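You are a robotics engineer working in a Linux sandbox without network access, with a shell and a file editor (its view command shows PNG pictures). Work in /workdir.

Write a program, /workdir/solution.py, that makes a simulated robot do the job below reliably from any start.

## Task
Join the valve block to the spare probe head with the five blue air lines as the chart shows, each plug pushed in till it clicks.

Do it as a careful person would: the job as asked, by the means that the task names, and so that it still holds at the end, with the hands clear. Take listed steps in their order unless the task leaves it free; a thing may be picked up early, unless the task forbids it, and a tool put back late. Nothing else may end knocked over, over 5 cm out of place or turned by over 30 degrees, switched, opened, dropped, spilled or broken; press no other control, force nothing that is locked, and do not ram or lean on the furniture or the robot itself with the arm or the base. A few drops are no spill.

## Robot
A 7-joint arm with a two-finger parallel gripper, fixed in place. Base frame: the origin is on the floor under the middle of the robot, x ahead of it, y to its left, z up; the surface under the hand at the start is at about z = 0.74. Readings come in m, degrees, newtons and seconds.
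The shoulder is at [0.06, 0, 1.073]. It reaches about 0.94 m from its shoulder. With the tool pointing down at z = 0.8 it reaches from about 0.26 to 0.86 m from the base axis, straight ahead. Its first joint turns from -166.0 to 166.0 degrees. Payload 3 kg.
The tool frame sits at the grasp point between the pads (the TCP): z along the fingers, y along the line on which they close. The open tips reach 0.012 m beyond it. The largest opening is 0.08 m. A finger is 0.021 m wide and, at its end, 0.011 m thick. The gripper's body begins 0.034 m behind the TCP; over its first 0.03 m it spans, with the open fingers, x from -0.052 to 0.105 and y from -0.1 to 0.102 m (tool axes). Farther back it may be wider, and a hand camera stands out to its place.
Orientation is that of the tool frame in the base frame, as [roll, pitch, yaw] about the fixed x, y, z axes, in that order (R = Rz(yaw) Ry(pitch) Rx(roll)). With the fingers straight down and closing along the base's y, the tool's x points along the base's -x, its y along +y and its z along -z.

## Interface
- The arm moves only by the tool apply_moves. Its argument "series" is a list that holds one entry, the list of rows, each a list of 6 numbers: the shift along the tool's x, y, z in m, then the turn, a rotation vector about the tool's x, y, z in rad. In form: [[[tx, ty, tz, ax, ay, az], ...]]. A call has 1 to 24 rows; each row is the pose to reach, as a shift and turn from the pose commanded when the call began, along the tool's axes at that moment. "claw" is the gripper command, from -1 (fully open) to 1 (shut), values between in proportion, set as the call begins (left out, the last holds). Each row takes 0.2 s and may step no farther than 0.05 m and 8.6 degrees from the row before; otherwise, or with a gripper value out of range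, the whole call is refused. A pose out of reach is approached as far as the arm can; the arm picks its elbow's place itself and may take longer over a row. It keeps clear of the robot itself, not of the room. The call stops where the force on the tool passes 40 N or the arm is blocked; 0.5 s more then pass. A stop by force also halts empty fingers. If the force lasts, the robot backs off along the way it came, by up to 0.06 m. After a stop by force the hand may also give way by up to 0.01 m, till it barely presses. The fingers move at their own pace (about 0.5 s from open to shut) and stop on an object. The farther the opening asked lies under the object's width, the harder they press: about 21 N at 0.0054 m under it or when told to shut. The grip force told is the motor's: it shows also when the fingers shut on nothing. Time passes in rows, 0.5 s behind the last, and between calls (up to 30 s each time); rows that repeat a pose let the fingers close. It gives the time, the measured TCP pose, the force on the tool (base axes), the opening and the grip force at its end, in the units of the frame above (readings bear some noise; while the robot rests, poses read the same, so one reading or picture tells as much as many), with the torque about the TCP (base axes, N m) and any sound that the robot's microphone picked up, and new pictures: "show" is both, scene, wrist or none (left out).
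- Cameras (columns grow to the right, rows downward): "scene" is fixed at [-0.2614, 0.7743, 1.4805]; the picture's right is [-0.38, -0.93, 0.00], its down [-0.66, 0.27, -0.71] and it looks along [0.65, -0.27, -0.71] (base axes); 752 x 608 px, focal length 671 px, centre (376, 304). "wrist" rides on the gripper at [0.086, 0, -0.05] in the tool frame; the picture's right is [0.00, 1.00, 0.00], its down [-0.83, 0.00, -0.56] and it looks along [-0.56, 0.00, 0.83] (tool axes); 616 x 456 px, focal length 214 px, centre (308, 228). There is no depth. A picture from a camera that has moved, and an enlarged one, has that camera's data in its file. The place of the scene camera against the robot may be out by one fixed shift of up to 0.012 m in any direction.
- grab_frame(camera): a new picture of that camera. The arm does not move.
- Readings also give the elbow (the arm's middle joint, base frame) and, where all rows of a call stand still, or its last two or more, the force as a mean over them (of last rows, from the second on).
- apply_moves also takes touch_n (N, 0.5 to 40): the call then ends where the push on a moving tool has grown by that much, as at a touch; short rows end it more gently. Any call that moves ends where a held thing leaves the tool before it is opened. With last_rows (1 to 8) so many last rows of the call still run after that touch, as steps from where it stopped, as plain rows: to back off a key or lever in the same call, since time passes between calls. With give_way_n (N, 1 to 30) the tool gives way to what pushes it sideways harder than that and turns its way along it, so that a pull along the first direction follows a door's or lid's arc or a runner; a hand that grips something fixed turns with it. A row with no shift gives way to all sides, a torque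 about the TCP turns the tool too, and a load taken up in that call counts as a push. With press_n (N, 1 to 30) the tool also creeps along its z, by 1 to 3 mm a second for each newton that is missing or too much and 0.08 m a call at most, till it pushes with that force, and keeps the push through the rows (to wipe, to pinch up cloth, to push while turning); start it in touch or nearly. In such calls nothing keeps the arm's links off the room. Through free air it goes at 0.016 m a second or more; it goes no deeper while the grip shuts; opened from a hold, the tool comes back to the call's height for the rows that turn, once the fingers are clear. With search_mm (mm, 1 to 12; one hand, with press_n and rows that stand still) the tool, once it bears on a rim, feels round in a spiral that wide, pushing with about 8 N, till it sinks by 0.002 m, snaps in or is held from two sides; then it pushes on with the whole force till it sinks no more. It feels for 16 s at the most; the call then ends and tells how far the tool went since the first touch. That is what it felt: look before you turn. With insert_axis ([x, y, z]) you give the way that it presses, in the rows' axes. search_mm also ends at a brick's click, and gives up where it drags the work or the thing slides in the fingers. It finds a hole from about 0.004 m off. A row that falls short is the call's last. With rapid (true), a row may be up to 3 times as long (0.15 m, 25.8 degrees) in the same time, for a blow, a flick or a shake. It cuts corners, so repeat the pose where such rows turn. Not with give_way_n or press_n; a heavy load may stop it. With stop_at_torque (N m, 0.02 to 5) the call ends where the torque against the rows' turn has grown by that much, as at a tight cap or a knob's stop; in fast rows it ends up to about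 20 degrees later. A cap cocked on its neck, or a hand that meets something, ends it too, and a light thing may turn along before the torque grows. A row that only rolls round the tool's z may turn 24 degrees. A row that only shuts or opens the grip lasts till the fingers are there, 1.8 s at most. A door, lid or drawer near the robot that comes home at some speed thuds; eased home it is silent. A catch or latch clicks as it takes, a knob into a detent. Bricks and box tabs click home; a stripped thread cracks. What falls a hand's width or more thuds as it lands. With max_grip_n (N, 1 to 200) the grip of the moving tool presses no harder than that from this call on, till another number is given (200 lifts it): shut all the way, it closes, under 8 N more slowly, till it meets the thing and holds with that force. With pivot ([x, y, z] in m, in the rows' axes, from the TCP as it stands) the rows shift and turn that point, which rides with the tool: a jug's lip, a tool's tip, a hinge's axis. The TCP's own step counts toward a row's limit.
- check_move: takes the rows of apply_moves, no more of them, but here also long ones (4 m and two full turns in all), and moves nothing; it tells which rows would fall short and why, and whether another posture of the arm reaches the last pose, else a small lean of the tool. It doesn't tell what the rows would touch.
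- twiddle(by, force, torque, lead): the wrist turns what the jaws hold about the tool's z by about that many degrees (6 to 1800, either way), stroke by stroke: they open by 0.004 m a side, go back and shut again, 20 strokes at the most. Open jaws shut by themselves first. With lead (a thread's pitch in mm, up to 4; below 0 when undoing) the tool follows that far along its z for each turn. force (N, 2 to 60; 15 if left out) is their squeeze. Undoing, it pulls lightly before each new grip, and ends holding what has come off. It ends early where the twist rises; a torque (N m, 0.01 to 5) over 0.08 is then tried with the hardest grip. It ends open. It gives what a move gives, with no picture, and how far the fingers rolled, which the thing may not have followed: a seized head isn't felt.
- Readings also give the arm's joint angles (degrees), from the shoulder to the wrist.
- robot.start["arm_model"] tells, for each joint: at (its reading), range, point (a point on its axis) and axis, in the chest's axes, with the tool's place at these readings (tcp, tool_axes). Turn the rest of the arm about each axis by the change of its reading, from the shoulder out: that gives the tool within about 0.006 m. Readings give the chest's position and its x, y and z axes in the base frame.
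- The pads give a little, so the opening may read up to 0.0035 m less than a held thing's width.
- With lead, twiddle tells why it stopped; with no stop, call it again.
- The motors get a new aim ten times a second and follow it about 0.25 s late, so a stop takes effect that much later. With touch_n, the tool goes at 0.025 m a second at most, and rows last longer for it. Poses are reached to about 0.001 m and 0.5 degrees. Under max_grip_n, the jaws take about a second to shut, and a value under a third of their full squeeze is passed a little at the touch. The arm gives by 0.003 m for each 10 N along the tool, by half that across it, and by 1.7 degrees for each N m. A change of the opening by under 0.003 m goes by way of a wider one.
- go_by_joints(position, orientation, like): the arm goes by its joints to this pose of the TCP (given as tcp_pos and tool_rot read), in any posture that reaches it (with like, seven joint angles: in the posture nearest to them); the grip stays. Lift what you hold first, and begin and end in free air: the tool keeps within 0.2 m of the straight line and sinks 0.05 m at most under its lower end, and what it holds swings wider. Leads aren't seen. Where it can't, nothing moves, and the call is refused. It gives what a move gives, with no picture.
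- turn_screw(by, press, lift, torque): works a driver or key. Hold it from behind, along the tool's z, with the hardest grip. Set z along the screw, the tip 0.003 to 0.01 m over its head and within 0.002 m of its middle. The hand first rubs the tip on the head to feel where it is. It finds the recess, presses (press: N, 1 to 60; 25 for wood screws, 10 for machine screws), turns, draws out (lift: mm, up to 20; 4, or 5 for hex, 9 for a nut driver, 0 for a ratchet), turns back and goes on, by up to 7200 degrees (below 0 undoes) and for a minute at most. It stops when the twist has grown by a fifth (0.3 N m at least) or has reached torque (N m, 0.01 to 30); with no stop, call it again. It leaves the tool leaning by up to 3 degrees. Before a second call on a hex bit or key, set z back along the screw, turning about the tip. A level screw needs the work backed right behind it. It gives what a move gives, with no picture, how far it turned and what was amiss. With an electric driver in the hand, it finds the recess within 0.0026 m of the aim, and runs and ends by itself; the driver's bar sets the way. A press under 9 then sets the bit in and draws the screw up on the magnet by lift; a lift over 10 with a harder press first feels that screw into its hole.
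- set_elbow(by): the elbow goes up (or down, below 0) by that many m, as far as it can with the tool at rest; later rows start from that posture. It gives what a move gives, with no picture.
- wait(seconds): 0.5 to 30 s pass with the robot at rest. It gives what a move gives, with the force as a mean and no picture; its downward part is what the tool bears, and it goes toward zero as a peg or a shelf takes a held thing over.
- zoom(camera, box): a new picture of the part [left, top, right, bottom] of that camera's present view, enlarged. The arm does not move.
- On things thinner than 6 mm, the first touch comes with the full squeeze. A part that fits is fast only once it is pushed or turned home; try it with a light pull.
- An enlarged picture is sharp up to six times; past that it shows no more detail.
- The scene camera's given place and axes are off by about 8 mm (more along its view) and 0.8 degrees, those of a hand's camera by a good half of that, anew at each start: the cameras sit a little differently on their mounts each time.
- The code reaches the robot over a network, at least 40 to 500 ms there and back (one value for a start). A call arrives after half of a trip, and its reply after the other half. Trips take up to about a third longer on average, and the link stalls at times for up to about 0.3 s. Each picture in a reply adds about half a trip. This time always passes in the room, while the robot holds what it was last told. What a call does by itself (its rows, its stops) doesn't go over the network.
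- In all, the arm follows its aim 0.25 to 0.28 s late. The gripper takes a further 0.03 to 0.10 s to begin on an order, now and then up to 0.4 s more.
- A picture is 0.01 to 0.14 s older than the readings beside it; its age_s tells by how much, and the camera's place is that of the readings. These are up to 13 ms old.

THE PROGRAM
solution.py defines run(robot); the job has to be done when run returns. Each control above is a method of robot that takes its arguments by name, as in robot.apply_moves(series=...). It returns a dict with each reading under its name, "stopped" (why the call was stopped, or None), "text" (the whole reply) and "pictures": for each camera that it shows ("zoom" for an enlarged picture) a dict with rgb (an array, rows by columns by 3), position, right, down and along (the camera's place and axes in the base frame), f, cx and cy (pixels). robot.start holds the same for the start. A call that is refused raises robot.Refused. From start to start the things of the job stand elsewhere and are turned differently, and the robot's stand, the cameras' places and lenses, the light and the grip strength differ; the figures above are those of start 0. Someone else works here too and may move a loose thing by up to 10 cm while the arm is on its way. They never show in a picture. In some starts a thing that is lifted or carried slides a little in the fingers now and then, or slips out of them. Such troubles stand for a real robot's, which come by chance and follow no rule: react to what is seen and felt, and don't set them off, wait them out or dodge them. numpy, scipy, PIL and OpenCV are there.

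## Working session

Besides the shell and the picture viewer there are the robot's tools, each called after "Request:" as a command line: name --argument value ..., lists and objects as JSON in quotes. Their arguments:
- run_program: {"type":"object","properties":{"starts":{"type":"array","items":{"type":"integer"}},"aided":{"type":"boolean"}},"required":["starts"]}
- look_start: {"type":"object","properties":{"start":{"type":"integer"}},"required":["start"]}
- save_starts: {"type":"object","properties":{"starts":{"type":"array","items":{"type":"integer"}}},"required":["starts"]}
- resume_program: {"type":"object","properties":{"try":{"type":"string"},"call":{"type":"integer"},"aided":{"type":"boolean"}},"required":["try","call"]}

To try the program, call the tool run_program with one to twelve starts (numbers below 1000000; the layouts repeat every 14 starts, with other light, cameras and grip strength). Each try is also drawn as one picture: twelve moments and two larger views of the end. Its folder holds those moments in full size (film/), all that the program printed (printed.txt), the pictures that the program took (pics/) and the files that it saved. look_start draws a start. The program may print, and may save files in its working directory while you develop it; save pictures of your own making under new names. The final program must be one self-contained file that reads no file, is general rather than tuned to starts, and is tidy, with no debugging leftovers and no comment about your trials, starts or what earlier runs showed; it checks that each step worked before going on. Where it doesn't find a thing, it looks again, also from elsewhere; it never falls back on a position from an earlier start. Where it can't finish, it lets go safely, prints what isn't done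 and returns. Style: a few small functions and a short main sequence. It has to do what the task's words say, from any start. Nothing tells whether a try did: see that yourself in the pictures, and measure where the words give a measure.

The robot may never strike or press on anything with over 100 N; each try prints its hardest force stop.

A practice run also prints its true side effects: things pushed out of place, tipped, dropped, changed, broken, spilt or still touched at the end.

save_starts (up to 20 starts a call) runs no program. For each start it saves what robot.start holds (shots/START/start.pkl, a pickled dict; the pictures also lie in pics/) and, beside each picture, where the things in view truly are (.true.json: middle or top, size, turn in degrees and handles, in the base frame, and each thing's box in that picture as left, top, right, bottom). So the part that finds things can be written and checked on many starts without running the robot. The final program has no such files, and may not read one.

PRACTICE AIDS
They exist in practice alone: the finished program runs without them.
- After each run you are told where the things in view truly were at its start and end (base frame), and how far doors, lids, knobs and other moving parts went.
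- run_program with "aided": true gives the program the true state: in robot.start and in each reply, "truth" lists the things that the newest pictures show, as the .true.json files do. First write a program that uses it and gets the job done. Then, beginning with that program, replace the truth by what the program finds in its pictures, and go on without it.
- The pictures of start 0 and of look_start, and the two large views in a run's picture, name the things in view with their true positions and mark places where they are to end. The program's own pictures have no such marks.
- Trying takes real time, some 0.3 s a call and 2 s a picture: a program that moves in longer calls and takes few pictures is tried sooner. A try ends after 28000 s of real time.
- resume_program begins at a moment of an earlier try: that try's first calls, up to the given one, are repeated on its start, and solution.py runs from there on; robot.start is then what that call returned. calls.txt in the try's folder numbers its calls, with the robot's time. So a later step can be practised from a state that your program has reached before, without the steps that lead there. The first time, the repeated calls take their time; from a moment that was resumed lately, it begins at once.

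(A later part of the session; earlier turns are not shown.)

```bash
cd /workdir && ls && ls tries 2>/dev/null | tail -20; cat dev/sum.sh; cat dev/s.sh; cat dev/e11.py
```

```text
build.py
dev
old
pics
runs
shots
solution.py
src
start0
v
#!/bin/bash
# one line per start
for d in runs/$1_start*; do echo -n "== ${d#*start} (L$(( ${d#*start} % 14 ))): "; grep -h "^regrip\|^wiggle\|^push\|^SETBACK\|^put\|^lay\|^choose\|heard: [^s]\|limit at\|blocked" $d/log.txt | awk '{ if ($1=="push") printf "%s", ($6=="True"?"+ ":($4<-3?"v":"-")); else if ($1=="choose") printf "%s", ($0~/direct/?"D":"o"); else if ($1=="SETBACK") printf "[%s] ", substr($0,9,34); else if ($1=="regrip") printf "r"; else if ($1=="wiggle") printf "w"; else if ($1=="put") printf "put "; else if ($1=="lay") printf "l"; else if ($0~/heard/) printf "{%s}", substr($0,index($0,"heard:")+7,12); else printf "{STOP}"}'; grep "^ports" $d/log.txt | tail -1; done
#!/bin/bash
# brief log
grep -v "^  <pic\|^  \[\|^signs\|^survey" runs/$1*/log.txt | sed 's/,ax\[[^]]*\]//g; s/  */ /g; s/Plug//g' | cut -c1-${2:-200}
_plug_probe = Job.plug_probe
def plug_probe(self, valve, probe):
    arm, port = self.arm, self.ports[probe]
    between = (port + self.ports[valve]) / 2 * X - 0.1 * Y + 0.2 * Z
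    if probe in (6, 8) and probe not in DONE:
        DONE.append(probe)
        for name, azimuth, spots in (("high", -105, [(0.05, 0.06), (0, 0.057)]), ("low", -105, [(0.14, 0.012)]),
                                     ("over", -105, [(0.06, 0.08), (-0.022, 0.08), (-0.022, 0.012)]),
                                     ("az75", -75, [(0.05, 0.06), (0, 0.057)]), ("az135", -135, [(0.05, 0.06), (0, 0.057)])):
            way = [pose_at(between, azimuth, 25)] + [upright(self.held, port + up * Z + out * level(float(azimuth)), azimuth) for out, up in spots + [(0, 0.012)]]
            if not arm.reaches(*way):
                log("variant", name, "unreachable"); continue
            arm.go(*way, step=0.025)
            for h in (0.004, 0.001):
                arm.creep(upright(self.held, port + h * Z, azimuth))
            arm.nudge(-0.003 * Z); arm.nudge(-0.002 * Z)
            arm.look(port + 0.012 * Z, 0.03)
            _REC[-1]["label"] = f"V {name} {probe}"; _REC[-1]["port"] = port
            log("variant", name, probe, arm.force)
            arm.go(way[-1], step=0.005)
            arm.go(*way[::-1][1:], step=0.025)
    _plug_probe(self, valve, probe)
DONE = []
Job.plug_probe = plug_probe
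```

```bash
cd /workdir && cat src/a_head.py src/c_arm.py
```

```text
"""Joins the valve block to the probe head with the five air lines, as the chart shows.

Work is done in the bench frame: its origin lies on the bench under the middle valve,
x runs along the valves, y toward the probe head and z up. Lengths are in metres and
angles in degrees. A tool pose is [x, y, z, azimuth, lean, roll]: the hand's camera is on
the side of the azimuth, and the fingers lean that way from straight down.
"""
from dataclasses import dataclass
from itertools import product

import cv2
import numpy as np
from scipy import ndimage
from scipy.optimize import least_squares, linear_sum_assignment
from scipy.spatial import cKDTree
from scipy.spatial.transform import Rotation

X, Y, Z = np.eye(3)
BENCH_HEIGHT = 0.74
PORT_NAMES = "ABCDE12345"
PORTS = np.array([[0.048 * k, 0.0, 0.036] for k in range(-2, 3)]
                 + [[0.064 * k, 0.095, 0.112] for k in range(-2, 3)])
RING_RADIUS = 0.008

# A plug is placed by its grip point, on its axis in the black sleeve.
# Pieces of its outline: what lies inside, from and to where along the axis, at which radius,
# from and to which angle off the line of sight, and whether it faces the tip (1), the hose (-1) or aside.
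OUTLINE = ([(kind, along, radius, (angle, angle), 0) for angle in (-87, 87) for kind, along, radius in (
    ("blue", (-0.0082, -0.0062), 0.0055), ("dark", (-0.004, 0.0005), 0.0059),
    ("dark", (0.0010, 0.0055), 0.0059), ("metal", (0.022, 0.026), 0.0023))]
    + [("blue", (-0.005, -0.005), 0.0059, (a - 10, a + 10), 1) for a in (-52, -26, 0, 26, 52)]
    + [("blue", (-0.0089, -0.0089), 0.0055, (a - 15, a + 15), -1) for a in (-50, 50)]
    + [("dark", (0.0071, 0.0071), 0.0068, (-30, 30), 1), ("metal", (0.0287, 0.0287), 0.0004, (-90, 90), 1)])
TIP, LYING_HEIGHT, HOSE = 0.029, 0.0063, 0.31

CAMERA_PLACE = np.array([0.086, 0.0, -0.05])
CAMERA_AXES = np.array([[0.0, 1.0, 0.0], [-0.827, 0.0, -0.562], [-0.562, 0.0, 0.827]])
CAMERA_TILT = 34.2
FRONT = -90.0
REST = np.array([0, -0.14, 0.3, FRONT, 0, 0])
OPENING = 0.022
# The bearings from a valve at which a line's far end is laid down, and how far its plug then points off them.
BEARINGS, SKEW = (-112, -56), -33
# Where the tip is tried on a port: nearer to the hand, and aside.
TRIALS = np.array([(0, 0), (-2.8, 0), (2.8, 0), (-5.5, -0.7), (5.5, 0.7), (-1.5, 2), (1.5, -2), (-8.2, 0.7), (8.2, -0.7)]) / 1000

# Boxes by two corners: the fixture and what stands around the mat.
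FIXTURE = [((-0.127, -0.018, 0), (0.127, 0.037, 0.036)), ((-0.147, -0.013, 0), (0.147, 0.013, 0.008)),
           ((-0.179, 0.08, 0), (0.179, 0.11, 0.113)), ((-0.192, 0.068, 0), (0.192, 0.122, 0.006))]
SURROUNDINGS = [((-1, 0.15, 0), (1, 1, 0.08)), ((-1, 0.19, 0), (1, 1, 0.2)), ((-1, 0.24, 0), (1, 1, 1)),
                ((-1, -0.27, 0), (-0.255, 1, 0.036)), ((-1, -0.02, 0), (-0.25, 1, 0.05)),
                ((0.262, -0.27, 0), (1, 1, 0.036)), ((-1, -0.1, 0), (-0.35, 1, 0.2)), ((0.35, -0.27, 0), (1, 1, 0.16))]
# The hand in the tool's axes, as boxes and how far each is padded: body, camera, wrist and fingers.
HAND = [((-0.02, -0.1, -0.09), (0.02, 0.1, -0.036)), ((0, -0.05, -0.092), (0, 0.05, -0.092)),
        ((0.085, -0.014, -0.08), (0.109, 0.014, -0.047)), ((0.05, -0.012, -0.08), (0.09, 0.012, -0.05)),
        ((0, 0, -0.28), (0, 0, -0.11)),
        ((-0.0105, -0.026, -0.008), (0.0105, 0.026, 0.012)), ((-0.0105, -0.039, -0.036), (0.0105, 0.039, -0.008))]
PADDING = np.array([0, 0.061, 0, 0, 0.055, 0, 0])


class Setback(Exception):
    """A step did not work out."""


@dataclass
class Plug:
    point: np.ndarray
    axis: np.ndarray
    score: float = 1.0


def unit(v):
    return np.asarray(v, float) / np.linalg.norm(v, axis=-1, keepdims=True)


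def level(azimuth):
    """The level direction at this many degrees from x."""
    a = np.radians(azimuth)
    return np.stack([np.cos(a), np.sin(a), np.zeros_like(a)], -1)


def azimuth_of(v):
    return np.degrees(np.arctan2(v[1], v[0]))


def wrapped(angle):
    return (angle + 180) % 360 - 180


def turn(axis, degrees):
    return Rotation.from_rotvec(np.radians(degrees) * np.asarray(axis, float)).as_matrix()


def pose_at(point, azimuth, lean, roll=0.0):
    return np.r_[point, azimuth, lean, roll]


def axes_of(pose):
    return Rotation.from_euler("xyz", [180 + pose[5], -pose[4], pose[3]], degrees=True).as_matrix()


def pose_from(point, axes):
    roll, pitch, yaw = Rotation.from_matrix(axes).as_euler("xyz", degrees=True)
    return pose_at(point, yaw, -pitch, wrapped(roll - 180))


def shifted(pose, shift):
    return np.r_[pose[:3] + shift, pose[3:]]


def viewpoint(target, distance, azimuth, tilt):
    """The pose in which the hand's camera looks at target, tilted toward azimuth from straight above."""
    pose = pose_at(target, azimuth, CAMERA_TILT - tilt)
    return shifted(pose, -axes_of(pose) @ (CAMERA_PLACE + distance * CAMERA_AXES[2]))


# ---------------------------------------------------------------- the arm

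def claw_for(gap):
    return 1 - gap / 0.04


class Arm:
    """The robot, commanded and read in the bench frame."""

    def __init__(self, robot):
        self.robot, self.reply, self.sounds = robot, robot.start, []
        self.lens = robot.start["pictures"]["wrist"]
        self.mount = np.zeros(6)
        self.origin, self.frame = np.zeros(3), np.eye(3)
        self.aim = self.pose

    def shift_frame(self, origin, axes):
        """Takes a new frame, given in the present one."""
        self.origin, self.frame = self.origin + self.frame @ origin, self.frame @ axes
        self.aim = pose_from((self.aim[:3] - origin) @ axes, axes.T @ axes_of(self.aim))

    @property
    def pose(self):
        axes = Rotation.from_euler("xyz", self.reply["tool_rot"], degrees=True).as_matrix()
        return pose_from((self.reply["tcp_pos"] - self.origin) @ self.frame, self.frame.T @ axes)

    @property
    def force(self):
        return np.array(self.reply.get("mean force", self.reply["wrist_force"])) @ self.frame

    @property
    def gap(self):
        return self.reply["finger_gap"]

    @property
    def trouble(self):
        """Why the last call ended early or fell short, or None."""
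        return self.reply["stopped"] or ("out of reach" if "out of reach" in self.reply["text"] else None)

    def unwound(self, pose):
        """The pose with its azimuth counted from the robot's side, so that the wrist stays in its range."""
        home = azimuth_of(-self.origin @ self.frame - pose[:3])
        return np.r_[pose[:3], home + wrapped(pose[3] - home), pose[4:]]

    def series(self, poses):
        """The poses as rows counted from the aim; a turn goes on past half a circle without a jump."""
        axes, twist, rows = axes_of(self.aim), np.zeros(3), []
        for pose in poses:
            short = Rotation.from_matrix(axes.T @ axes_of(pose)).as_rotvec()
            long = short * (1 - 2 * np.pi / max(np.linalg.norm(short), 1e-9))
            twist = short if np.linalg.norm(short - twist) <= np.linalg.norm(long - twist) else long
            rows.append(np.r_[(pose[:3] - self.aim[:3]) @ axes, twist].tolist())
        return [rows]

    def note(self, reply, aim):
        """Takes in a reply; the aim is kept while the tool follows it, as rows count from the aim."""
        self.reply = reply
        self.sounds += [line for line in reply["text"].splitlines() if line.startswith("heard")]
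        miss = self.pose - aim
        miss[3:] = wrapped(miss[3:])
        self.aim = aim + miss * (1 if self.trouble else 0.1 * (np.linalg.norm(self.force) < 3))
        log_reply(self, miss)  # dev

    def run_rows(self, poses, **options):
        self.note(self.robot.apply_moves(series=self.series(poses), **options), poses[-1])
        return self.trouble

    def path(self, waypoints, step, angle=8):
        poses, here = [], self.unwound(self.aim)
        for there in map(self.unwound, waypoints):
            change = np.abs(there - here)
            count = max(np.linalg.norm(change[:3]) / step, (np.hypot(*change[3:5]) + change[5]) / angle, 1)
            poses += list(np.linspace(here, there, int(np.ceil(count)) + 1)[1:])
            here = there
        return poses

    def move(self, *waypoints, step=0.045, **options):
        """Goes through the waypoints; returns why it stopped early, or None."""
        poses = self.path(waypoints, step)
        poses.append(poses[-1])
        for first in range(0, len(poses), 24):
            if self.run_rows(poses[first:first + 24], **options):
                break
        return self.trouble

    def reaches(self, *waypoints):
        try:
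            return "fall short" not in self.robot.check_move(series=self.series(self.path(waypoints, 1.0, 70)))["text"]
        except self.robot.Refused:
            return False

    def first_in_reach(self, ways):
        """The first of the ways that the arm can go, or else the last."""
        return next((way for way in ways[:-1] if self.reaches(*way)), ways[-1])

    def go(self, *waypoints, slack=0.004, **options):
        """A move that has to arrive."""
        if self.move(*waypoints, **options):
            miss = self.pose - waypoints[-1]
            if np.linalg.norm(miss[:3]) > slack or np.abs(wrapped(miss[3:])).max() > 750 * slack:
                raise Setback(f"a move fell short ({self.trouble})")

    def swing(self, position, axes, posture):
        """Goes by the joints to a pose in the base frame, near this posture; returns whether a way was found."""
        orientation = Rotation.from_matrix(axes).as_euler("xyz", degrees=True)
        try:
            self.reply = self.robot.go_by_joints(position=position.tolist(), orientation=orientation.tolist(), like=posture.tolist())
        except self.robot.Refused as why:  # dev
            log("refused", np.round(posture), str(why)[:80])  # dev
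            return False  # dev
        except self.robot.Refused:
            return False
        self.note(self.reply, self.pose)
        return True

    def tool_at(self, posture):
        """The tool's place and axes in the base frame at these joint angles."""
        model = self.robot.start["arm_model"]
        place, axes = np.array(model["tcp"]), np.array(model["tool_axes"]).T
        for point, axis, change in list(zip(model["point"], model["axis"], posture - model["at"]))[::-1]:
            place, axes = point + turn(axis, change) @ (place - point), turn(axis, change) @ axes
        return self.reply["chest position"] + place, axes

    def come_round(self, pose):
        """Brings an arm that lies beyond the mast on its stand round to the pose's side, by standing it upright."""
        here, bearing = np.array(self.reply["joint angles"]), azimuth_of(self.origin + self.frame @ pose[:3])
        aside = here + [33 * np.sign(wrapped(azimuth_of(self.reply["tcp_pos"]) - bearing)), 0, 0, 0, 0, 0, 0]
        postures = [here, aside, [aside[0], -10, aside[2], 25, 0, 30, aside[6]],
                    [bearing, -10, 0, 25, 0, 30, 0], [bearing, -15, 0, 115, 0, 80, 0]]
        for first, last in zip(postures, postures[1:]):
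            for posture in np.linspace(first, last, 4)[1:]:
                self.swing(*self.tool_at(posture), posture)

    def swing_to(self, pose):
        """Goes to a pose in free air, with the elbow up and the wrist amid its range; returns whether it got there."""
        position = self.origin + self.frame @ pose[:3]
        posture = np.array([azimuth_of(position), 10, 0, 115, 0, 65, 0])
        return self.swing(position, self.frame @ axes_of(pose), posture) or (self.reaches(pose) and not self.move(pose))

    def hover(self, pose, **options):
        """Goes to a pose high over the mat, by way of the rest posture if the arm has got twisted."""
        joints = self.reply["joint angles"]
        if abs(joints[2]) > 25 or abs(joints[4]) > 75 or not self.reaches(pose):
            self.move(REST)
            self.swing_to(REST)
        self.move(pose, **options)

    def nudge(self, shift, **options):
        self.run_rows([shifted(self.aim, shift * share) for share in (0.5, 1, 1, 1)], **options)

    def creep(self, pose):
        """A short move that is counted from where the tool truly is."""
        self.nudge(pose[:3] - self.pose[:3])

    def rise(self, height):
        self.move(shifted(self.aim, max(height - self.aim[2], 0.01) * Z), step=0.02)

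    def open_to(self, gap):
        for _ in range(3):
            self.nudge(0 * Z, claw=claw_for(gap))
            if not self.reply["stopped"]:
                break

    def heard(self, sound):
        """How often this sound has been heard so far."""
        return sum(line.count(sound) for line in self.sounds)

    def view_of(self, picture, mount):
        axes = np.array([picture["right"], picture["down"], picture["along"]])
        place, axes = remounted(np.array(picture["position"]), axes, mount)
        return View(picture["rgb"], (place - self.origin) @ self.frame, axes @ self.frame,
                    picture["f"], np.array([picture["cx"], picture["cy"]]))

    def look(self, points, margin):
        """An enlarged picture of these points, with a margin around them, from the hand's camera."""
        size = np.array(self.lens["rgb"].shape[1::-1])
        local = ((np.atleast_2d(points) - self.pose[:3]) @ axes_of(self.pose) - CAMERA_PLACE) @ CAMERA_AXES.T
        spots = np.vstack([(local[:, :2] + s) / np.maximum(local[:, 2:], 0.02) for s in (-margin, margin)])
        pixels = size / 2 + self.lens["f"] * spots
        box = size * np.clip((np.ptp(pixels, axis=0) / size).max(), 1 / 6, 1)
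        corner = np.clip((pixels.min(0) + pixels.max(0) - box) / 2, 0, size - box)
        reply = self.robot.zoom(camera="wrist", box=[int(v) for v in np.r_[corner, corner + box]])
        view = self.view_of(reply["pictures"]["zoom"], self.mount)
        record(self, view, reply)  # dev
        return view
```

```bash
cd /workdir && cat src/g_job.py
```

```text
# ---------------------------------------------------------------- handling a plug

def crossing(views, points):
    """Where the views' lines of sight to these points pass closest to each other."""
    across = [np.eye(3) - np.outer(ray, ray) for ray in (unit(p - view.place) for view, p in zip(views, points))]
    return np.linalg.solve(sum(across), sum(a @ p for a, p in zip(across, points)))


def approach(grasp):
    """The poses by which the hand comes down: high up, aside for a first look, and over the grasp for a second."""
    side = level(grasp[3] + 90)
    side *= np.sign(side @ (Survey.MIDDLE - 0.05 * Y - grasp[:3]))
    aside = shifted(grasp, 0.065 * side + (0.19 if grasp[1] > -0.04 else 0.11) * Z)
    aside[4] = min(aside[4], 30)
    return np.r_[aside[:2], 0.23, aside[3:]], aside, np.r_[grasp[:2], aside[2:]], shifted(grasp, 0.05 * Z)


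def close_look(arm, plug, grasp):
    """The plug measured from two sides; the hand ends above the grasp."""
    poses, views, seen = approach(grasp), [], []
    for way in (poses[:2], poses[2:]):
        arm.go(*way, claw=claw_for(OPENING))
        views.append(arm.look(plug.point + 0.01 * plug.axis, 0.042))
        seen.append([found for found in spot_plugs(views[-1], plug.point, 0.018, 0.018) if found.axis @ plug.axis > 0.7])
        if not seen[-1]:
            raise Setback("the plug is not where it was seen")
    guess = Plug(crossing(views, [found[0].point for found in seen]), seen[1][0].axis)
    free = fit_plug(views, guess, np.array([0.005, 0.005, 0.005, 0.15, 0.15]))
    flat = fit_plug(views, seen[1][0], np.array([0.005, 0.005, 0.0003, 0.15, 0.02]))
    log("close", *[f[0] for f in seen], guess, free, flat)  # dev
    best = free if LYING_HEIGHT + 0.0015 < free.point[2] < 0.03 and free.score > flat.score else flat
    if best.score < 0.4:
        raise Setback("the plug is unclear from close by")
    return best


def is_direct(plug, grasp):
    return np.allclose(grasp, grasp_of(plug))


def pick_up(arm, plug, grasp):
    """Grips the plug, with the grasp moved to where the plug proves to be; returns it in the tool's axes."""
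    true, direct = close_look(arm, plug, grasp), is_direct(plug, grasp)
    grasp = grasp_of(true) if direct else above_bench(shifted(grasp, true.point - plug.point), 0.002)
    arm.go(shifted(grasp, 0.021 * Z), step=0.015)
    arm.creep(shifted(grasp, 0.017 * Z))
    arm.move(shifted(arm.aim, (grasp - arm.pose)[:3] - 0.001 * Z), step=0.0015, touch_n=4)
    if arm.pose[2] > grasp[2] + 0.0045:
        raise Setback("the fingers do not get down beside the plug")
    arm.open_to(0)
    if direct and arm.gap > 0.0113:  # the pads touch the nut
        log("regrip", arm.gap)  # dev
        arm.open_to(OPENING)
        arm.nudge(-0.002 * level(grasp[3]))
        arm.open_to(0)
    if arm.gap < 0.0015:
        raise Setback("the fingers closed on nothing")
    axes = axes_of(arm.pose)
    return Plug((true.point - arm.pose[:3]) @ axes * [1, 0, 1], unit(true.axis @ axes * [1, 0, 1]))


def in_hand(arm, held):
    """The held plug, slid along its axis to where the hand's camera shows it now."""
    if not 0.008 < arm.gap < 0.0135:
        raise Setback("the plug does not sit between the pads")
    axes = axes_of(arm.pose)
    point, axis = arm.pose[:3] + axes @ held.point, axes @ held.axis
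    view = arm.look(point + 0.008 * axis, 0.029)
    slides = np.arange(-0.009, 0.0065, 0.00025)
    likeness = plug_likeness(view, point + slides[:, None] * axis, axis[None])[:, 0]
    clear = likeness.max() > max(0.03, 1.5 * likeness[-1])
    slide = np.average(slides, weights=np.maximum(likeness - 0.5 * likeness.max(), 0)) if clear else 0
    seen = fit_plug([view], Plug(point + slide * axis, axis), np.array([0.004, 0.004, 0.004, 0.15, 0.15]))  # dev
    log("held", describe(held), "slide", slide * 1000, likeness.max(), "seen", describe(Plug((seen.point - arm.pose[:3]) @ axes, seen.axis @ axes, seen.score)))  # dev
    if held.point @ held.axis + slide < -0.003:
        raise Setback("the plug has slid in the fingers")
    return Plug(held.point + slide * held.axis, held.axis)


def way_in(held, port, azimuth):
    """The poses by which the plug comes down over the port, and those by which the hand leaves."""
    hover = upright(held, port + 0.012 * Z, azimuth)
    seated = shifted(hover, -0.021 * Z)
    clear = shifted(seated, 0.035 * level(azimuth) + 0.018 * Z)
    away = pose_at(clear[:3] + 0.03 * level(azimuth) + 0.1 * Z, azimuth, -15)
    return [shifted(hover, 0.045 * Z), hover], [seated, clear, away]


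def push_home(arm, held, spot, azimuth):
    """Pushes the plug down at this spot; returns whether it clicked."""
    def clicked():
        return arm.heard("snap") > snaps

    level_with_rim, snaps = upright(held, spot, azimuth), arm.heard("snap")
    for height in (0.006, 0.0035, 0.001):
        arm.creep(shifted(level_with_rim, height * Z))
    for _ in range(8):
        arm.nudge(-0.003 * Z)
        sunk = level_with_rim[2] - arm.pose[2] > 0.0022
        if sunk and not clicked() and arm.force[2] > 13:
            log("wiggle")  # dev
            arm.look(spot + 0.012 * Z, 0.04)  # dev
            arm.run_rows([shifted(arm.aim, 0.0017 * level(angle)) for angle in np.arange(0.0, 540, 45)] + [arm.aim] * 3)
        if arm.force[2] > (19 if sunk and not clicked() else 8):
            break
    off = (arm.pose - level_with_rim)[:3] * 1000  # dev
    log("push", round(off @ level(azimuth), 1), round(off @ level(azimuth + 90), 1), round(off[2], 1), round(arm.force[2], 1), clicked())  # dev
    return clicked()


def insert(arm, held, port, azimuth):
    """Stands the held plug in the port, pushes it in till it clicks and lets go."""
    arm.go(*way_in(held, port, azimuth)[0], step=0.02)
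    for nearer, aside in TRIALS:
        held = in_hand(arm, held)
        log("trial", nearer * 1000, aside * 1000)  # dev
        if push_home(arm, held, port + nearer * level(azimuth) + aside * level(azimuth + 90), azimuth):
            break
        arm.go(np.r_[arm.aim[:2], upright(held, port + 0.01 * Z, azimuth)[2], arm.aim[3:]], step=0.004)
    else:
        shot(arm)  # dev
        raise Setback("the plug did not click")
    arm.nudge((arm.force[2] - 2) / 2200 * Z)
    arm.open_to(OPENING)
    _, clear, away = way_in(held, port, azimuth)[1]
    arm.move(clear, step=0.005, touch_n=5)
    arm.move(away, step=0.015)


def pull_out(arm, port, azimuth):
    """Grips the plug that stands in the port and draws it out; returns it in the tool's axes."""
    held = Plug(np.array([-0.005, 0.0, 0.009]), unit(X + Z))
    down, (seated, clear, away) = way_in(held, port, azimuth)
    arm.go(REST, claw=claw_for(OPENING))
    arm.go(away, clear, step=0.02)
    arm.creep(clear)
    arm.go(shifted(arm.aim, (seated - arm.pose)[:3]), step=0.003, touch_n=6)
    arm.open_to(0)
    arm.move(down[0], step=0.003)
    if arm.gap < 0.008:
        raise Setback("the plug stays in its port")
    return held


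# ---------------------------------------------------------------- the job

def times_near(points, point):
    return sum(np.linalg.norm(point - other) < 0.03 for other in points)


class Job:
    """What is plugged in and what is held, and the steps that join two ports."""

    def __init__(self, arm, ports):
        self.arm, self.ports, self.filled = arm, ports, {}
        self.held = self.taken = self.grip = self.before = self.tail = self.course = self.clutter = self.anchor = None
        self.failed, self.caught, self.left, self.setbacks, self.tail_tries = [], [], [], 0, 0

    @property
    def boxes(self):
        return FIXTURE + [(self.ports[k] - [0.008, 0.008, 0], self.ports[k] + [0.008, 0.008, 0.04]) for k in self.filled]

    def survey(self, behind):
        """Looks over the mat, after each setback from another side, and if asked also behind the valve block."""
        def halves(y):
            return [self.arm.look(patch(np.array([x, y, 0]), X, Y, 0.15, 0.075, 0.075).reshape(-1, 3), 0.015) for x in (-0.15, 0.15)]

        aside = (0, 0.05, -0.05)[self.setbacks % 3]
        self.arm.hover(viewpoint(np.array([aside, -0.045, 0.0]), 0.30, FRONT, 18), claw=-1)
        views = halves(-0.2)
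        if behind:
            self.arm.move(viewpoint(np.array([aside, 0.085, 0.0]), 0.35 if self.filled else 0.31, FRONT, 22))
        return Survey(views + halves(-0.02), self.boxes)

    def choose(self, mat, worths):
        """The plug that is best taken next and a grasp for it; one that lies badly is only moved."""
        boxes, choices = self.boxes + SURROUNDINGS, []
        for plug, worth in worths:
            clutter = mat.clutter(plug, lifted=False)
            clutter = clutter[np.argsort(np.linalg.norm(clutter - plug.point, axis=1))[:900]]
            failed = [grasp for point, grasp in self.failed if np.linalg.norm(point - plug.point) < 0.008]
            for grasp, cost in [(grasp_of(plug), -3), *other_grasps(plug, mat.course(plug))]:
                room, gap = hand_room(grasp, boxes), room_among(clutter, grasp)
                if room > 0.004 and grasp[2] < plug.point[2] + 0.016:
                    merit = 50 * min(room, 0.02) + 1000 * min(gap, 0.0035) + 100 * min(gap, 0.01) - cost
                    repeats = sum(np.sum(axes_of(grasp) * axes_of(old)) > 2.85 for old in failed)
                    choices.append((worth + merit - 1.5 * len(failed) - 2 * repeats, plug, grasp))
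                    if cost < 0 and merit > 7 and not failed:
                        break
        for value, plug, grasp in sorted(choices, key=lambda choice: -choice[0])[:100]:
            if self.arm.reaches(*approach(grasp), grasp):
                log("choose", plug, "direct" if is_direct(plug, grasp) else grasp, value)  # dev
                return plug, grasp
        raise Setback("no plug lies where it can be taken")

    def take(self, mat, worths, anchor=None):
        """Picks up the best of these plugs; returns whether it is held so that it can be pushed in."""
        plug, grasp = self.choose(mat, worths)
        self.course, self.clutter = mat.course(plug), mat.clutter(plug, lifted=True)
        self.anchor = self.course[:40][-1] if anchor is None else anchor
        self.failed.append((plug.point, grasp))
        self.held = pick_up(self.arm, plug, grasp)
        self.taken, self.grip = plug, self.arm.aim
        self.draw(shifted(self.grip, 0.03 * Z))
        self.failed.pop()
        return is_direct(plug, grasp) and 0.009 < self.arm.gap < 0.0128

    def draw(self, *waypoints):
        """Moves the held line with a light pull; one that holds fast is laid back where it was taken."""
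        self.arm.move(*waypoints, step=0.01, touch_n=5 + 3 * times_near(self.caught, self.taken.point))
        if "force" in (self.arm.reply["stopped"] or ""):
            self.caught.append(self.taken.point)
            self.set_down(self.grip)
            raise Setback("the line is caught")
        if self.arm.gap < 0.0015:
            raise Setback("the line has slipped out of the fingers")

    def put_down(self):
        """Lays the held plug on a clear place, pointing away from its anchor; a line that has none is laid along the mat."""
        def merit(place):
            room = clearness(place, self.clutter, here) + min(leeway(place, self.boxes), 0.012)
            return room - 0.01 * times_near(self.left, place.point)

        arm, here, places = self.arm, self.arm.pose[:3], []
        lead = np.clip(here[2], 0.06, 0.17) * Z
        self.left.append(self.taken.point)
        if self.anchor is not None:
            skew = wrapped(azimuth_of(self.taken.axis) - azimuth_of(self.taken.point - self.anchor))
            places = places_around(self.anchor, (-200, 20), np.clip(skew, SKEW, -SKEW), self.boxes)
        if not places:
            places, lead = places_around(-0.15 * Y, (-16, 13), 0, FIXTURE), 0.35 * Z - 0.25 * X
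        for self.tail in sorted(places, key=merit, reverse=True)[:80]:
            pose, regrasp = lying(self.held, self.tail), grasp_of(self.tail)
            if (hand_room(pose, self.boxes + SURROUNDINGS) > 0.004
                    and arm.reaches(shifted(pose, lead), pose, *approach(regrasp), regrasp)):
                break
        else:
            self.tail, pose = self.taken, self.grip
        log("put", self.tail, lead)  # dev
        self.draw(np.r_[here[:2], max(here[2], min(pose[2] + lead[2], 0.19)), arm.aim[3:]], shifted(pose, lead))
        self.set_down(pose)

    def set_down(self, pose):
        self.arm.move(shifted(pose, 0.012 * Z), step=0.01, touch_n=6)
        self.arm.move(np.r_[self.arm.aim[:2], pose[2], self.arm.aim[3:]], step=0.002, touch_n=4)
        self.let_go()

    def let_go(self):
        self.arm.open_to(OPENING)
        self.held = None
        self.arm.rise(0.2)

    def take_line(self, port):
        """Picks up a free line: first one that lies on the fixture or at the edge, then one that frees the most room."""
        def worth(plug):
            course, clutter = mat.course(plug), mat.clutter(plug, lifted=True)
            urgent = 9 * (max(course[:, 1].max(), plug.point[1]) > -0.005) + 3 * (plug.point[1] < -0.25)
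            room = max(clearness(place, clutter, port - 0.18 * Y) for place in places[::2])
            return plug.score + urgent + 150 * room - 20 * min(times_near(self.caught, plug.point), 1)

        mat = self.before = self.survey(behind=not self.filled or self.setbacks > 0)
        places = places_around(port, BEARINGS, SKEW, self.boxes)
        free = [plug for plug in mat.plugs if len(mat.course(plug)) > 4 and times_near(self.caught, plug.point) < 4]
        return self.take(mat, [(plug, worth(plug)) for plug in free])

    def lift_line(self):
        """Raises the held line over its middle, or as near there as the arm reaches, till it hangs free over the mat."""
        middle = np.clip(self.course.mean(0), [-0.1, -0.18, 0], [0.1, 0.06, 0]) + 0.25 * Z
        top = pose_at([0, -0.15, 0.385], self.arm.aim[3], 45)
        ways = [[pose_at(middle + share * (top[:3] - middle), top[3], lean), np.r_[top[:4], lean, 0]]
                for share, lean in product((0, 0.3, 0.6), (45, 25))]
        self.anchor = None
        self.draw(*self.arm.first_in_reach(ways))

    def plug_valve(self, valve):
        """Lays the far end of the hanging line ready on the mat and pushes its near end into the valve."""
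        arm, port = self.arm, self.ports[valve]
        places = places_around(port, BEARINGS, SKEW, self.boxes)
        for self.tail in sorted(places, key=lambda place: -clearness(place, self.clutter, port - 0.18 * Y))[:60]:
            out = azimuth_of(self.tail.axis) - SKEW
            hang = pose_at(self.tail.point * [1, 1, 0] + 0.081 * level(out - 48) + 0.385 * Z, out - 70, 45)
            lay = [shifted(hang, -0.075 * Z), pose_at(hang[:3] + 0.12 * level(out + 146) - 0.165 * Z, out - 50, 40),
                   pose_at(port * [1, 1, 0] + 0.05 * level(out - 30) + 0.16 * Z, out - 30, 10)]
            down, leave = way_in(self.held, port, out - 30)
            if (room_among(self.clutter, leave[0]) > 0.002 and hand_room(leave[0], FIXTURE[2:]) > 0.008
                    and arm.reaches(hang, *lay, *down, *leave, *approach(grasp_of(self.tail)), grasp_of(self.tail))):
                break
        else:
            raise Setback("no place for the far end is in reach")
        log("lay", self.tail, clearness(self.tail, self.clutter, self.tail.point))  # dev
        arm.go(hang, step=0.02)
        arm.note(arm.robot.wait(seconds=2), arm.aim)
        arm.go(*lay, step=0.02)
        insert(arm, self.held, port, out - 30)
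        self.held, self.filled[valve], self.tail_tries = None, out - 30, 0

    def take_tail(self, port):
        """Picks up the plug at the far end of the line that stands in this port."""
        def signs(plug):
            expected = np.linalg.norm(plug.point - self.tail.point) < 0.07 and plug.axis @ self.tail.axis > 0.5
            new = all(np.linalg.norm(plug.point - old.point) > 0.012 or plug.axis @ old.axis < 0.8 for old in self.before.plugs)
            log("signs", plug, expected, new, mat.leads_to(plug, port), len(mat.course(plug)))  # dev
            return int(expected) + new + mat.leads_to(plug, port) + 0.1 * plug.score

        self.tail_tries += 1
        mat = self.survey(behind=False)
        best = max((plug for plug in mat.plugs if np.linalg.norm(plug.point - port) < HOSE), key=signs, default=None)
        if best is None or signs(best) < 2:
            self.tail_tries += 1
            raise Setback("the line's far end is not in view")
        self.tail = best
        return self.take(mat, [(best, 0)], port)

    def plug_probe(self, valve, probe):
        """Pushes the held end of the valve's line into the probe."""
        arm, port = self.arm, self.ports[probe]
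        between = (port + self.ports[valve]) / 2 * X - 0.1 * Y + 0.2 * Z
        for azimuth in FRONT + np.array([-15, -30, 0, -45, 15]):
            ready = [pose_at(between, azimuth, 25), upright(self.held, port + 0.06 * Z + 0.05 * level(azimuth), azimuth)]
            if arm.reaches(*ready, *sum(way_in(self.held, port, azimuth), [])):
                break
        arm.go(*ready, step=0.025)
        insert(arm, self.held, port, azimuth)
        self.held, self.filled[probe] = None, azimuth

    def start_over(self, port):
        """Takes the line out of this port and lays it on the mat again."""
        self.held, self.anchor = pull_out(self.arm, self.ports[port], self.filled[port]), None
        del self.filled[port]
        self.recover()

    def advance(self, valve, probe):
        """Does the next step toward joining these two ports."""
        if probe in self.filled or (valve in self.filled and self.tail_tries >= 6):
            self.start_over(probe if probe in self.filled else valve)
        elif valve not in self.filled and self.take_line(self.ports[valve]):
            self.lift_line()
            self.plug_valve(valve)
        elif valve in self.filled and self.take_tail(self.ports[valve]):
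            self.plug_probe(valve, probe)
        else:
            self.put_down()

    def recover(self):
        """Gets the hand empty and clear."""
        if self.arm.aim[4] < -30:
            self.arm.move(shifted(self.arm.aim, 0.05 * Z + 0.05 * level(self.arm.aim[3])), step=0.01)
        try:
            if self.held is not None and self.arm.gap > 0.0015:
                return self.put_down()
        except Setback as why:
            print(f"While laying a line down: {why}.")
        self.let_go()

    def check_ports(self):
        """Forgets the plugs that have come out again."""
        self.arm.move(REST)
        self.arm.hover(viewpoint(self.ports[7] - 0.03 * Y, 0.26, FRONT, 35))
        view = self.arm.look(self.ports, 0.02)
        self.filled = {k: azimuth for k, azimuth in self.filled.items() if not is_open(view, self.ports[k])}
        log("ports", "".join(PORT_NAMES[k] for k in range(10) if not is_open(view, self.ports[k])))  # dev

    def joined(self, pair):
        return all(port in self.filled for port in pair)

    def join(self, pair):
        """Joins two ports with a line; returns whether that was done."""
        self.setbacks, self.left = 0, []
        for _ in range(16):
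            try:
                self.advance(*pair)
            except (Setback, self.arm.robot.Refused) as why:
                print(f"Line {name_of(pair)}: {why}.")
                log("SETBACK", str(why))  # dev
                shot(self.arm)  # dev
                self.setbacks += 1
                self.recover()
            if self.joined(pair):
                return True
        return False


def name_of(pair):
    return "-".join(PORT_NAMES[port] for port in pair)


def join_all(job, pairs):
    """Joins the pairs in turn, a line that has come loose first; returns those left undone."""
    undone = pairs
    for _ in range(len(pairs) + 3):
        if not undone or not job.join(max(undone, key=lambda pair: sum(port in job.filled for port in pair))):
            break
        job.check_ports()
        undone = [pair for pair in pairs if not job.joined(pair)]
    return undone


def run(robot):
    arm = Arm(robot)
    try:
        ports = find_bench(arm)
        chart = read_chart(arm)
    except (Setback, robot.Refused) as why:
        print(f"Not done, no line is joined: {why}.")
        return
    undone = join_all(Job(arm, ports), list(enumerate(chart))[::-1])
    arm.move(REST)
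    shot(arm, "done")  # dev
    print(f"Not done: {', '.join(map(name_of, undone))}." if undone else "All five lines are joined.")
```

```bash
cd /workdir && dev/sum.sh 032; cat dev/m.py; cat dev/lib.py; cat dev/hooks.py; ls runs | tail -15
```

```text
== 27 (L13): Dl+ oput oput oput oput oput oput {pop}put Dl+ Dr+ Dl+ D+ Drl+ Dr-+ Dl+ D+ oput Dl+ D+ ports ABCDE12345
== 40 (L12): D{STOP}l+ Dr-+ Dl+ oput D+ Dl+ D+ Dl+ D+ oput Dl+ D+ ports ABCDE12345
== 42 (L0): Dl+ Dr-+ Dl+ D+ Dl+ D+ oput Dl+ D+ oput Dl+ Dwwwv-wwwv-wwwvwwwwwvwvwwvwv[the plug did not click] put Dr+ ports ABCDE12345
== 43 (L1): Dl+ D+ Dl+ D+ Dl+ D+ oput Dl-+ D+ oput Dl+ D+ ports ABCDE12345
== 45 (L3): Dl+ o[the plug is unclear from close by] o[the plug is unclear from close by] oput oput Dr+ Dl+ Dr-+ Dl+ D+ oput Dl+ D{pop}+ {pop}put Drl+ D+ oput Dl+ D+ ports ABCDE12345
== 46 (L4): Dl+ D+ Dl+ D+ Dl+ D+ Dl+ D{pop}+ {pop}put Drput Drlwwvwwv---wwwvwwv--[the plug did not click] put Dl+ D-+ oput Dl+ Dwww{snap stopped}+ ports ABCDE12345
== 47 (L5): Dl+ D+ Dl-+ D+ Dl-+ D+ oput Dl+ Dwww+ oput Dl+ D+ ports ABCDE12345
== 48 (L6): Dl+ D+ Dl+ D+ Dl+ D+ oput Dl+ D{pop}+ {pop}put Dl+ [the line's far end is not in view] oput Dw+ oput Dl+ D+ ports ABCDE12345
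== 49 (L7): Dl+ D+ Dl+ D+ Dl+ D+ oput Dl+ D{pop}--+ {pop}put D{STOP}[no place for the far end is in rea] put Drlwww+ oput D+ oput Dl+ D+ ports ABCDE12345
== 50 (L8): Dl+ D+ Dl+ D+ Dl+ D+ oput Dl+ D{pop}wwwvwwwvwwwwvww{STOP}wwv[the plug does not sit between the ] [the line's far end is not in view] [the line's far end is not in view] [the line's far end is not in view] {pop}put Dl+ D+ {pop}put Dlwwwv-w+ D{STOP}r+ oput Dl+ D+ ports ABCDE12345
"""m.py RUN NCOLS [labels or indices or a-b]"""
exec(open('/workdir/dev/lib.py').read())
R=load(sys.argv[1]); sel=sys.argv[3].split(',') if len(sys.argv)>3 else None
def want(i,e):
    if sel is None: return True
    for s in sel:
        if s==str(i) or s==e['label']: return True
        if '-' in s and int(s.split('-')[0])<=i<=int(s.split('-')[1]): return True
ims=[tag(rgb_of(e),f"{i} {e['label']}") for i,e in enumerate(R) if want(i,e)]
montage(ims,int(sys.argv[2])); print(len(R),len(ims))
import glob,pickle,sys,time
exec(''.join(open(p).read() for p in sorted(glob.glob('/workdir/src/*.py')))+'\nrun=globals().get("run")\n'+open('/workdir/dev/hooks.py').read())
def rundir(name):
    return sorted(glob.glob('/workdir/runs/*'))[-1] if name=='last' else sorted(glob.glob(f'/workdir/runs/{name}*'))[0]
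def load(name): return pickle.load(open(rundir(name)+'/rec.pkl','rb'))
def rgb_of(e): return cv2.imdecode(e['jpg'],1)
def view(e): return View(rgb_of(e),*e['cam'])
def montage(ims,nc,path='/workdir/v/a.png',W=1500):
    w=W//nc; h=int(w*ims[0].shape[0]/ims[0].shape[1])
    ims=[cv2.resize(np.ascontiguousarray(i[...,::-1]),(w,h),interpolation=cv2.INTER_AREA) for i in ims]
    while len(ims)%nc: ims.append(ims[0]*0)
    cv2.imwrite(path,np.vstack([np.hstack(ims[k:k+nc]) for k in range(0,len(ims),nc)]))
def tag(im,s):
    im=np.ascontiguousarray(im); cv2.putText(im,s,(5,28),0,0.9,(255,0,0),2); return im


import pickle as _pickle, sys as _sys, time as _time
_REC = []
_T0 = _time.time()
np.set_printoptions(suppress=True, linewidth=200)
_LOG = open('log.txt','w',buffering=1) if 'robot_link' in ' '.join(_sys.argv) or __name__=='<run_path>' else _sys.stdout
def _p(*a): print(*a, file=_LOG)
def log(*a):
    _p(*[np.round(x, 4) if isinstance(x, (np.ndarray, float)) else
            f"Plug({np.round(x.point*1000,1)},az{azimuth_of(x.axis):.0f},ax{np.round(x.axis,2)},s{x.score:.2f})" if isinstance(x, Plug) else x for x in a])
def _who(skip=('log_reply','note','run_rows','nudge','open_to','move','go','record','look','_who','<listcomp>','<lambda>','shot')):
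    f = _sys._getframe(1)
    while f.f_code.co_name in skip: f = f.f_back
    return f.f_code.co_name
def log_reply(arm, miss):
    r = arm.reply
    extra = [l[:170] for l in r['text'].splitlines() if not l.startswith(('time','tcp_pos','tool_rot','wrist_force','mean force','moment','finger_','joint','elbow','chest','truth','stops so far'))]
    extra = [l.replace('the force on the tool changed by as much as was asked','touch').split('; the commanded')[0] for l in extra]
    _p(f"  [{r['time']:.0f} {_who()}]", np.round(arm.pose[:3]*1000, 1), np.round(arm.pose[3:]).astype(int), 'miss', np.round(np.linalg.norm(miss[:3])*1000, 1), np.round(np.abs(miss[3:]).max(), 1),
          'F', np.round(arm.force, 1), 'gap', round(r['finger_gap']*1000, 1), 'q', np.round(r['joint angles']).astype(int).tolist(), 'el', round(r['elbow'][2], 2), *extra)
def _truth(arm, reply):
    t = reply.get('truth') or []
    if isinstance(t, dict): t = t.get('things', [])
    return [((np.array(x['centre']) - arm.origin) @ arm.frame, x.get('yaw', 0) - azimuth_of(arm.frame[:, 0]), x.get('tilt')) for x in t if x.get('name') == 'air line plug']
def record(arm, view, reply, label=None):
    _REC.append(dict(label=label or _who(), jpg=cv2.imencode('.jpg', view.rgb, [cv2.IMWRITE_JPEG_QUALITY, 97, cv2.IMWRITE_JPEG_SAMPLING_FACTOR, cv2.IMWRITE_JPEG_SAMPLING_FACTOR_444])[1], cam=(view.place, view.axes, view.focal, view.centre), pose=arm.pose,
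                     truth=_truth(arm, reply), time=arm.reply['time'], gap=arm.reply['finger_gap'], frame=(arm.origin, arm.frame, arm.mount)))
    _p(f"  <pic {len(_REC)-1} {_REC[-1]['label']}>")
def shot(arm, label='scene'):
    c = arm.view_of(arm.robot.start['pictures']['scene'], np.zeros(6)) if 'scene' in arm.robot.start.get('pictures', {}) else arm.scene
    px = c.project(np.array(list(product([-0.22, 0.22], [-0.26, 0.12], [0, 0.18]))))
    lo, hi = np.clip(px.min(0), 0, [752, 608]), np.clip(px.max(0), 0, [752, 608])
    r = arm.robot.zoom(camera='scene', box=[int(v) for v in np.r_[lo, hi]])
    record(arm, arm.view_of(r['pictures']['zoom'], np.zeros(6)), r, label)
_run = run
def run(robot):
    try: _run(robot)
    finally:
        _pickle.dump(_REC, open('rec.pkl', 'wb')); print('real time', round(_time.time() - _T0))
def describe(p):
    pt, ax = p.point, p.axis
    return f"(along {(pt[0]+pt[2])*707:.1f} up {(pt[0]-pt[2])*707:.1f} y {pt[1]*1000:.1f} pitch {np.degrees(np.arctan2(ax[0],ax[2]))-45:.1f} s {p.score:.2f})"
029_start13
030_start27
030_start58
031_start27
031_start58
032_start27
032_start40
032_start42
032_start43
032_start45
032_start46
032_start47
032_start48
032_start49
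032_start50
```

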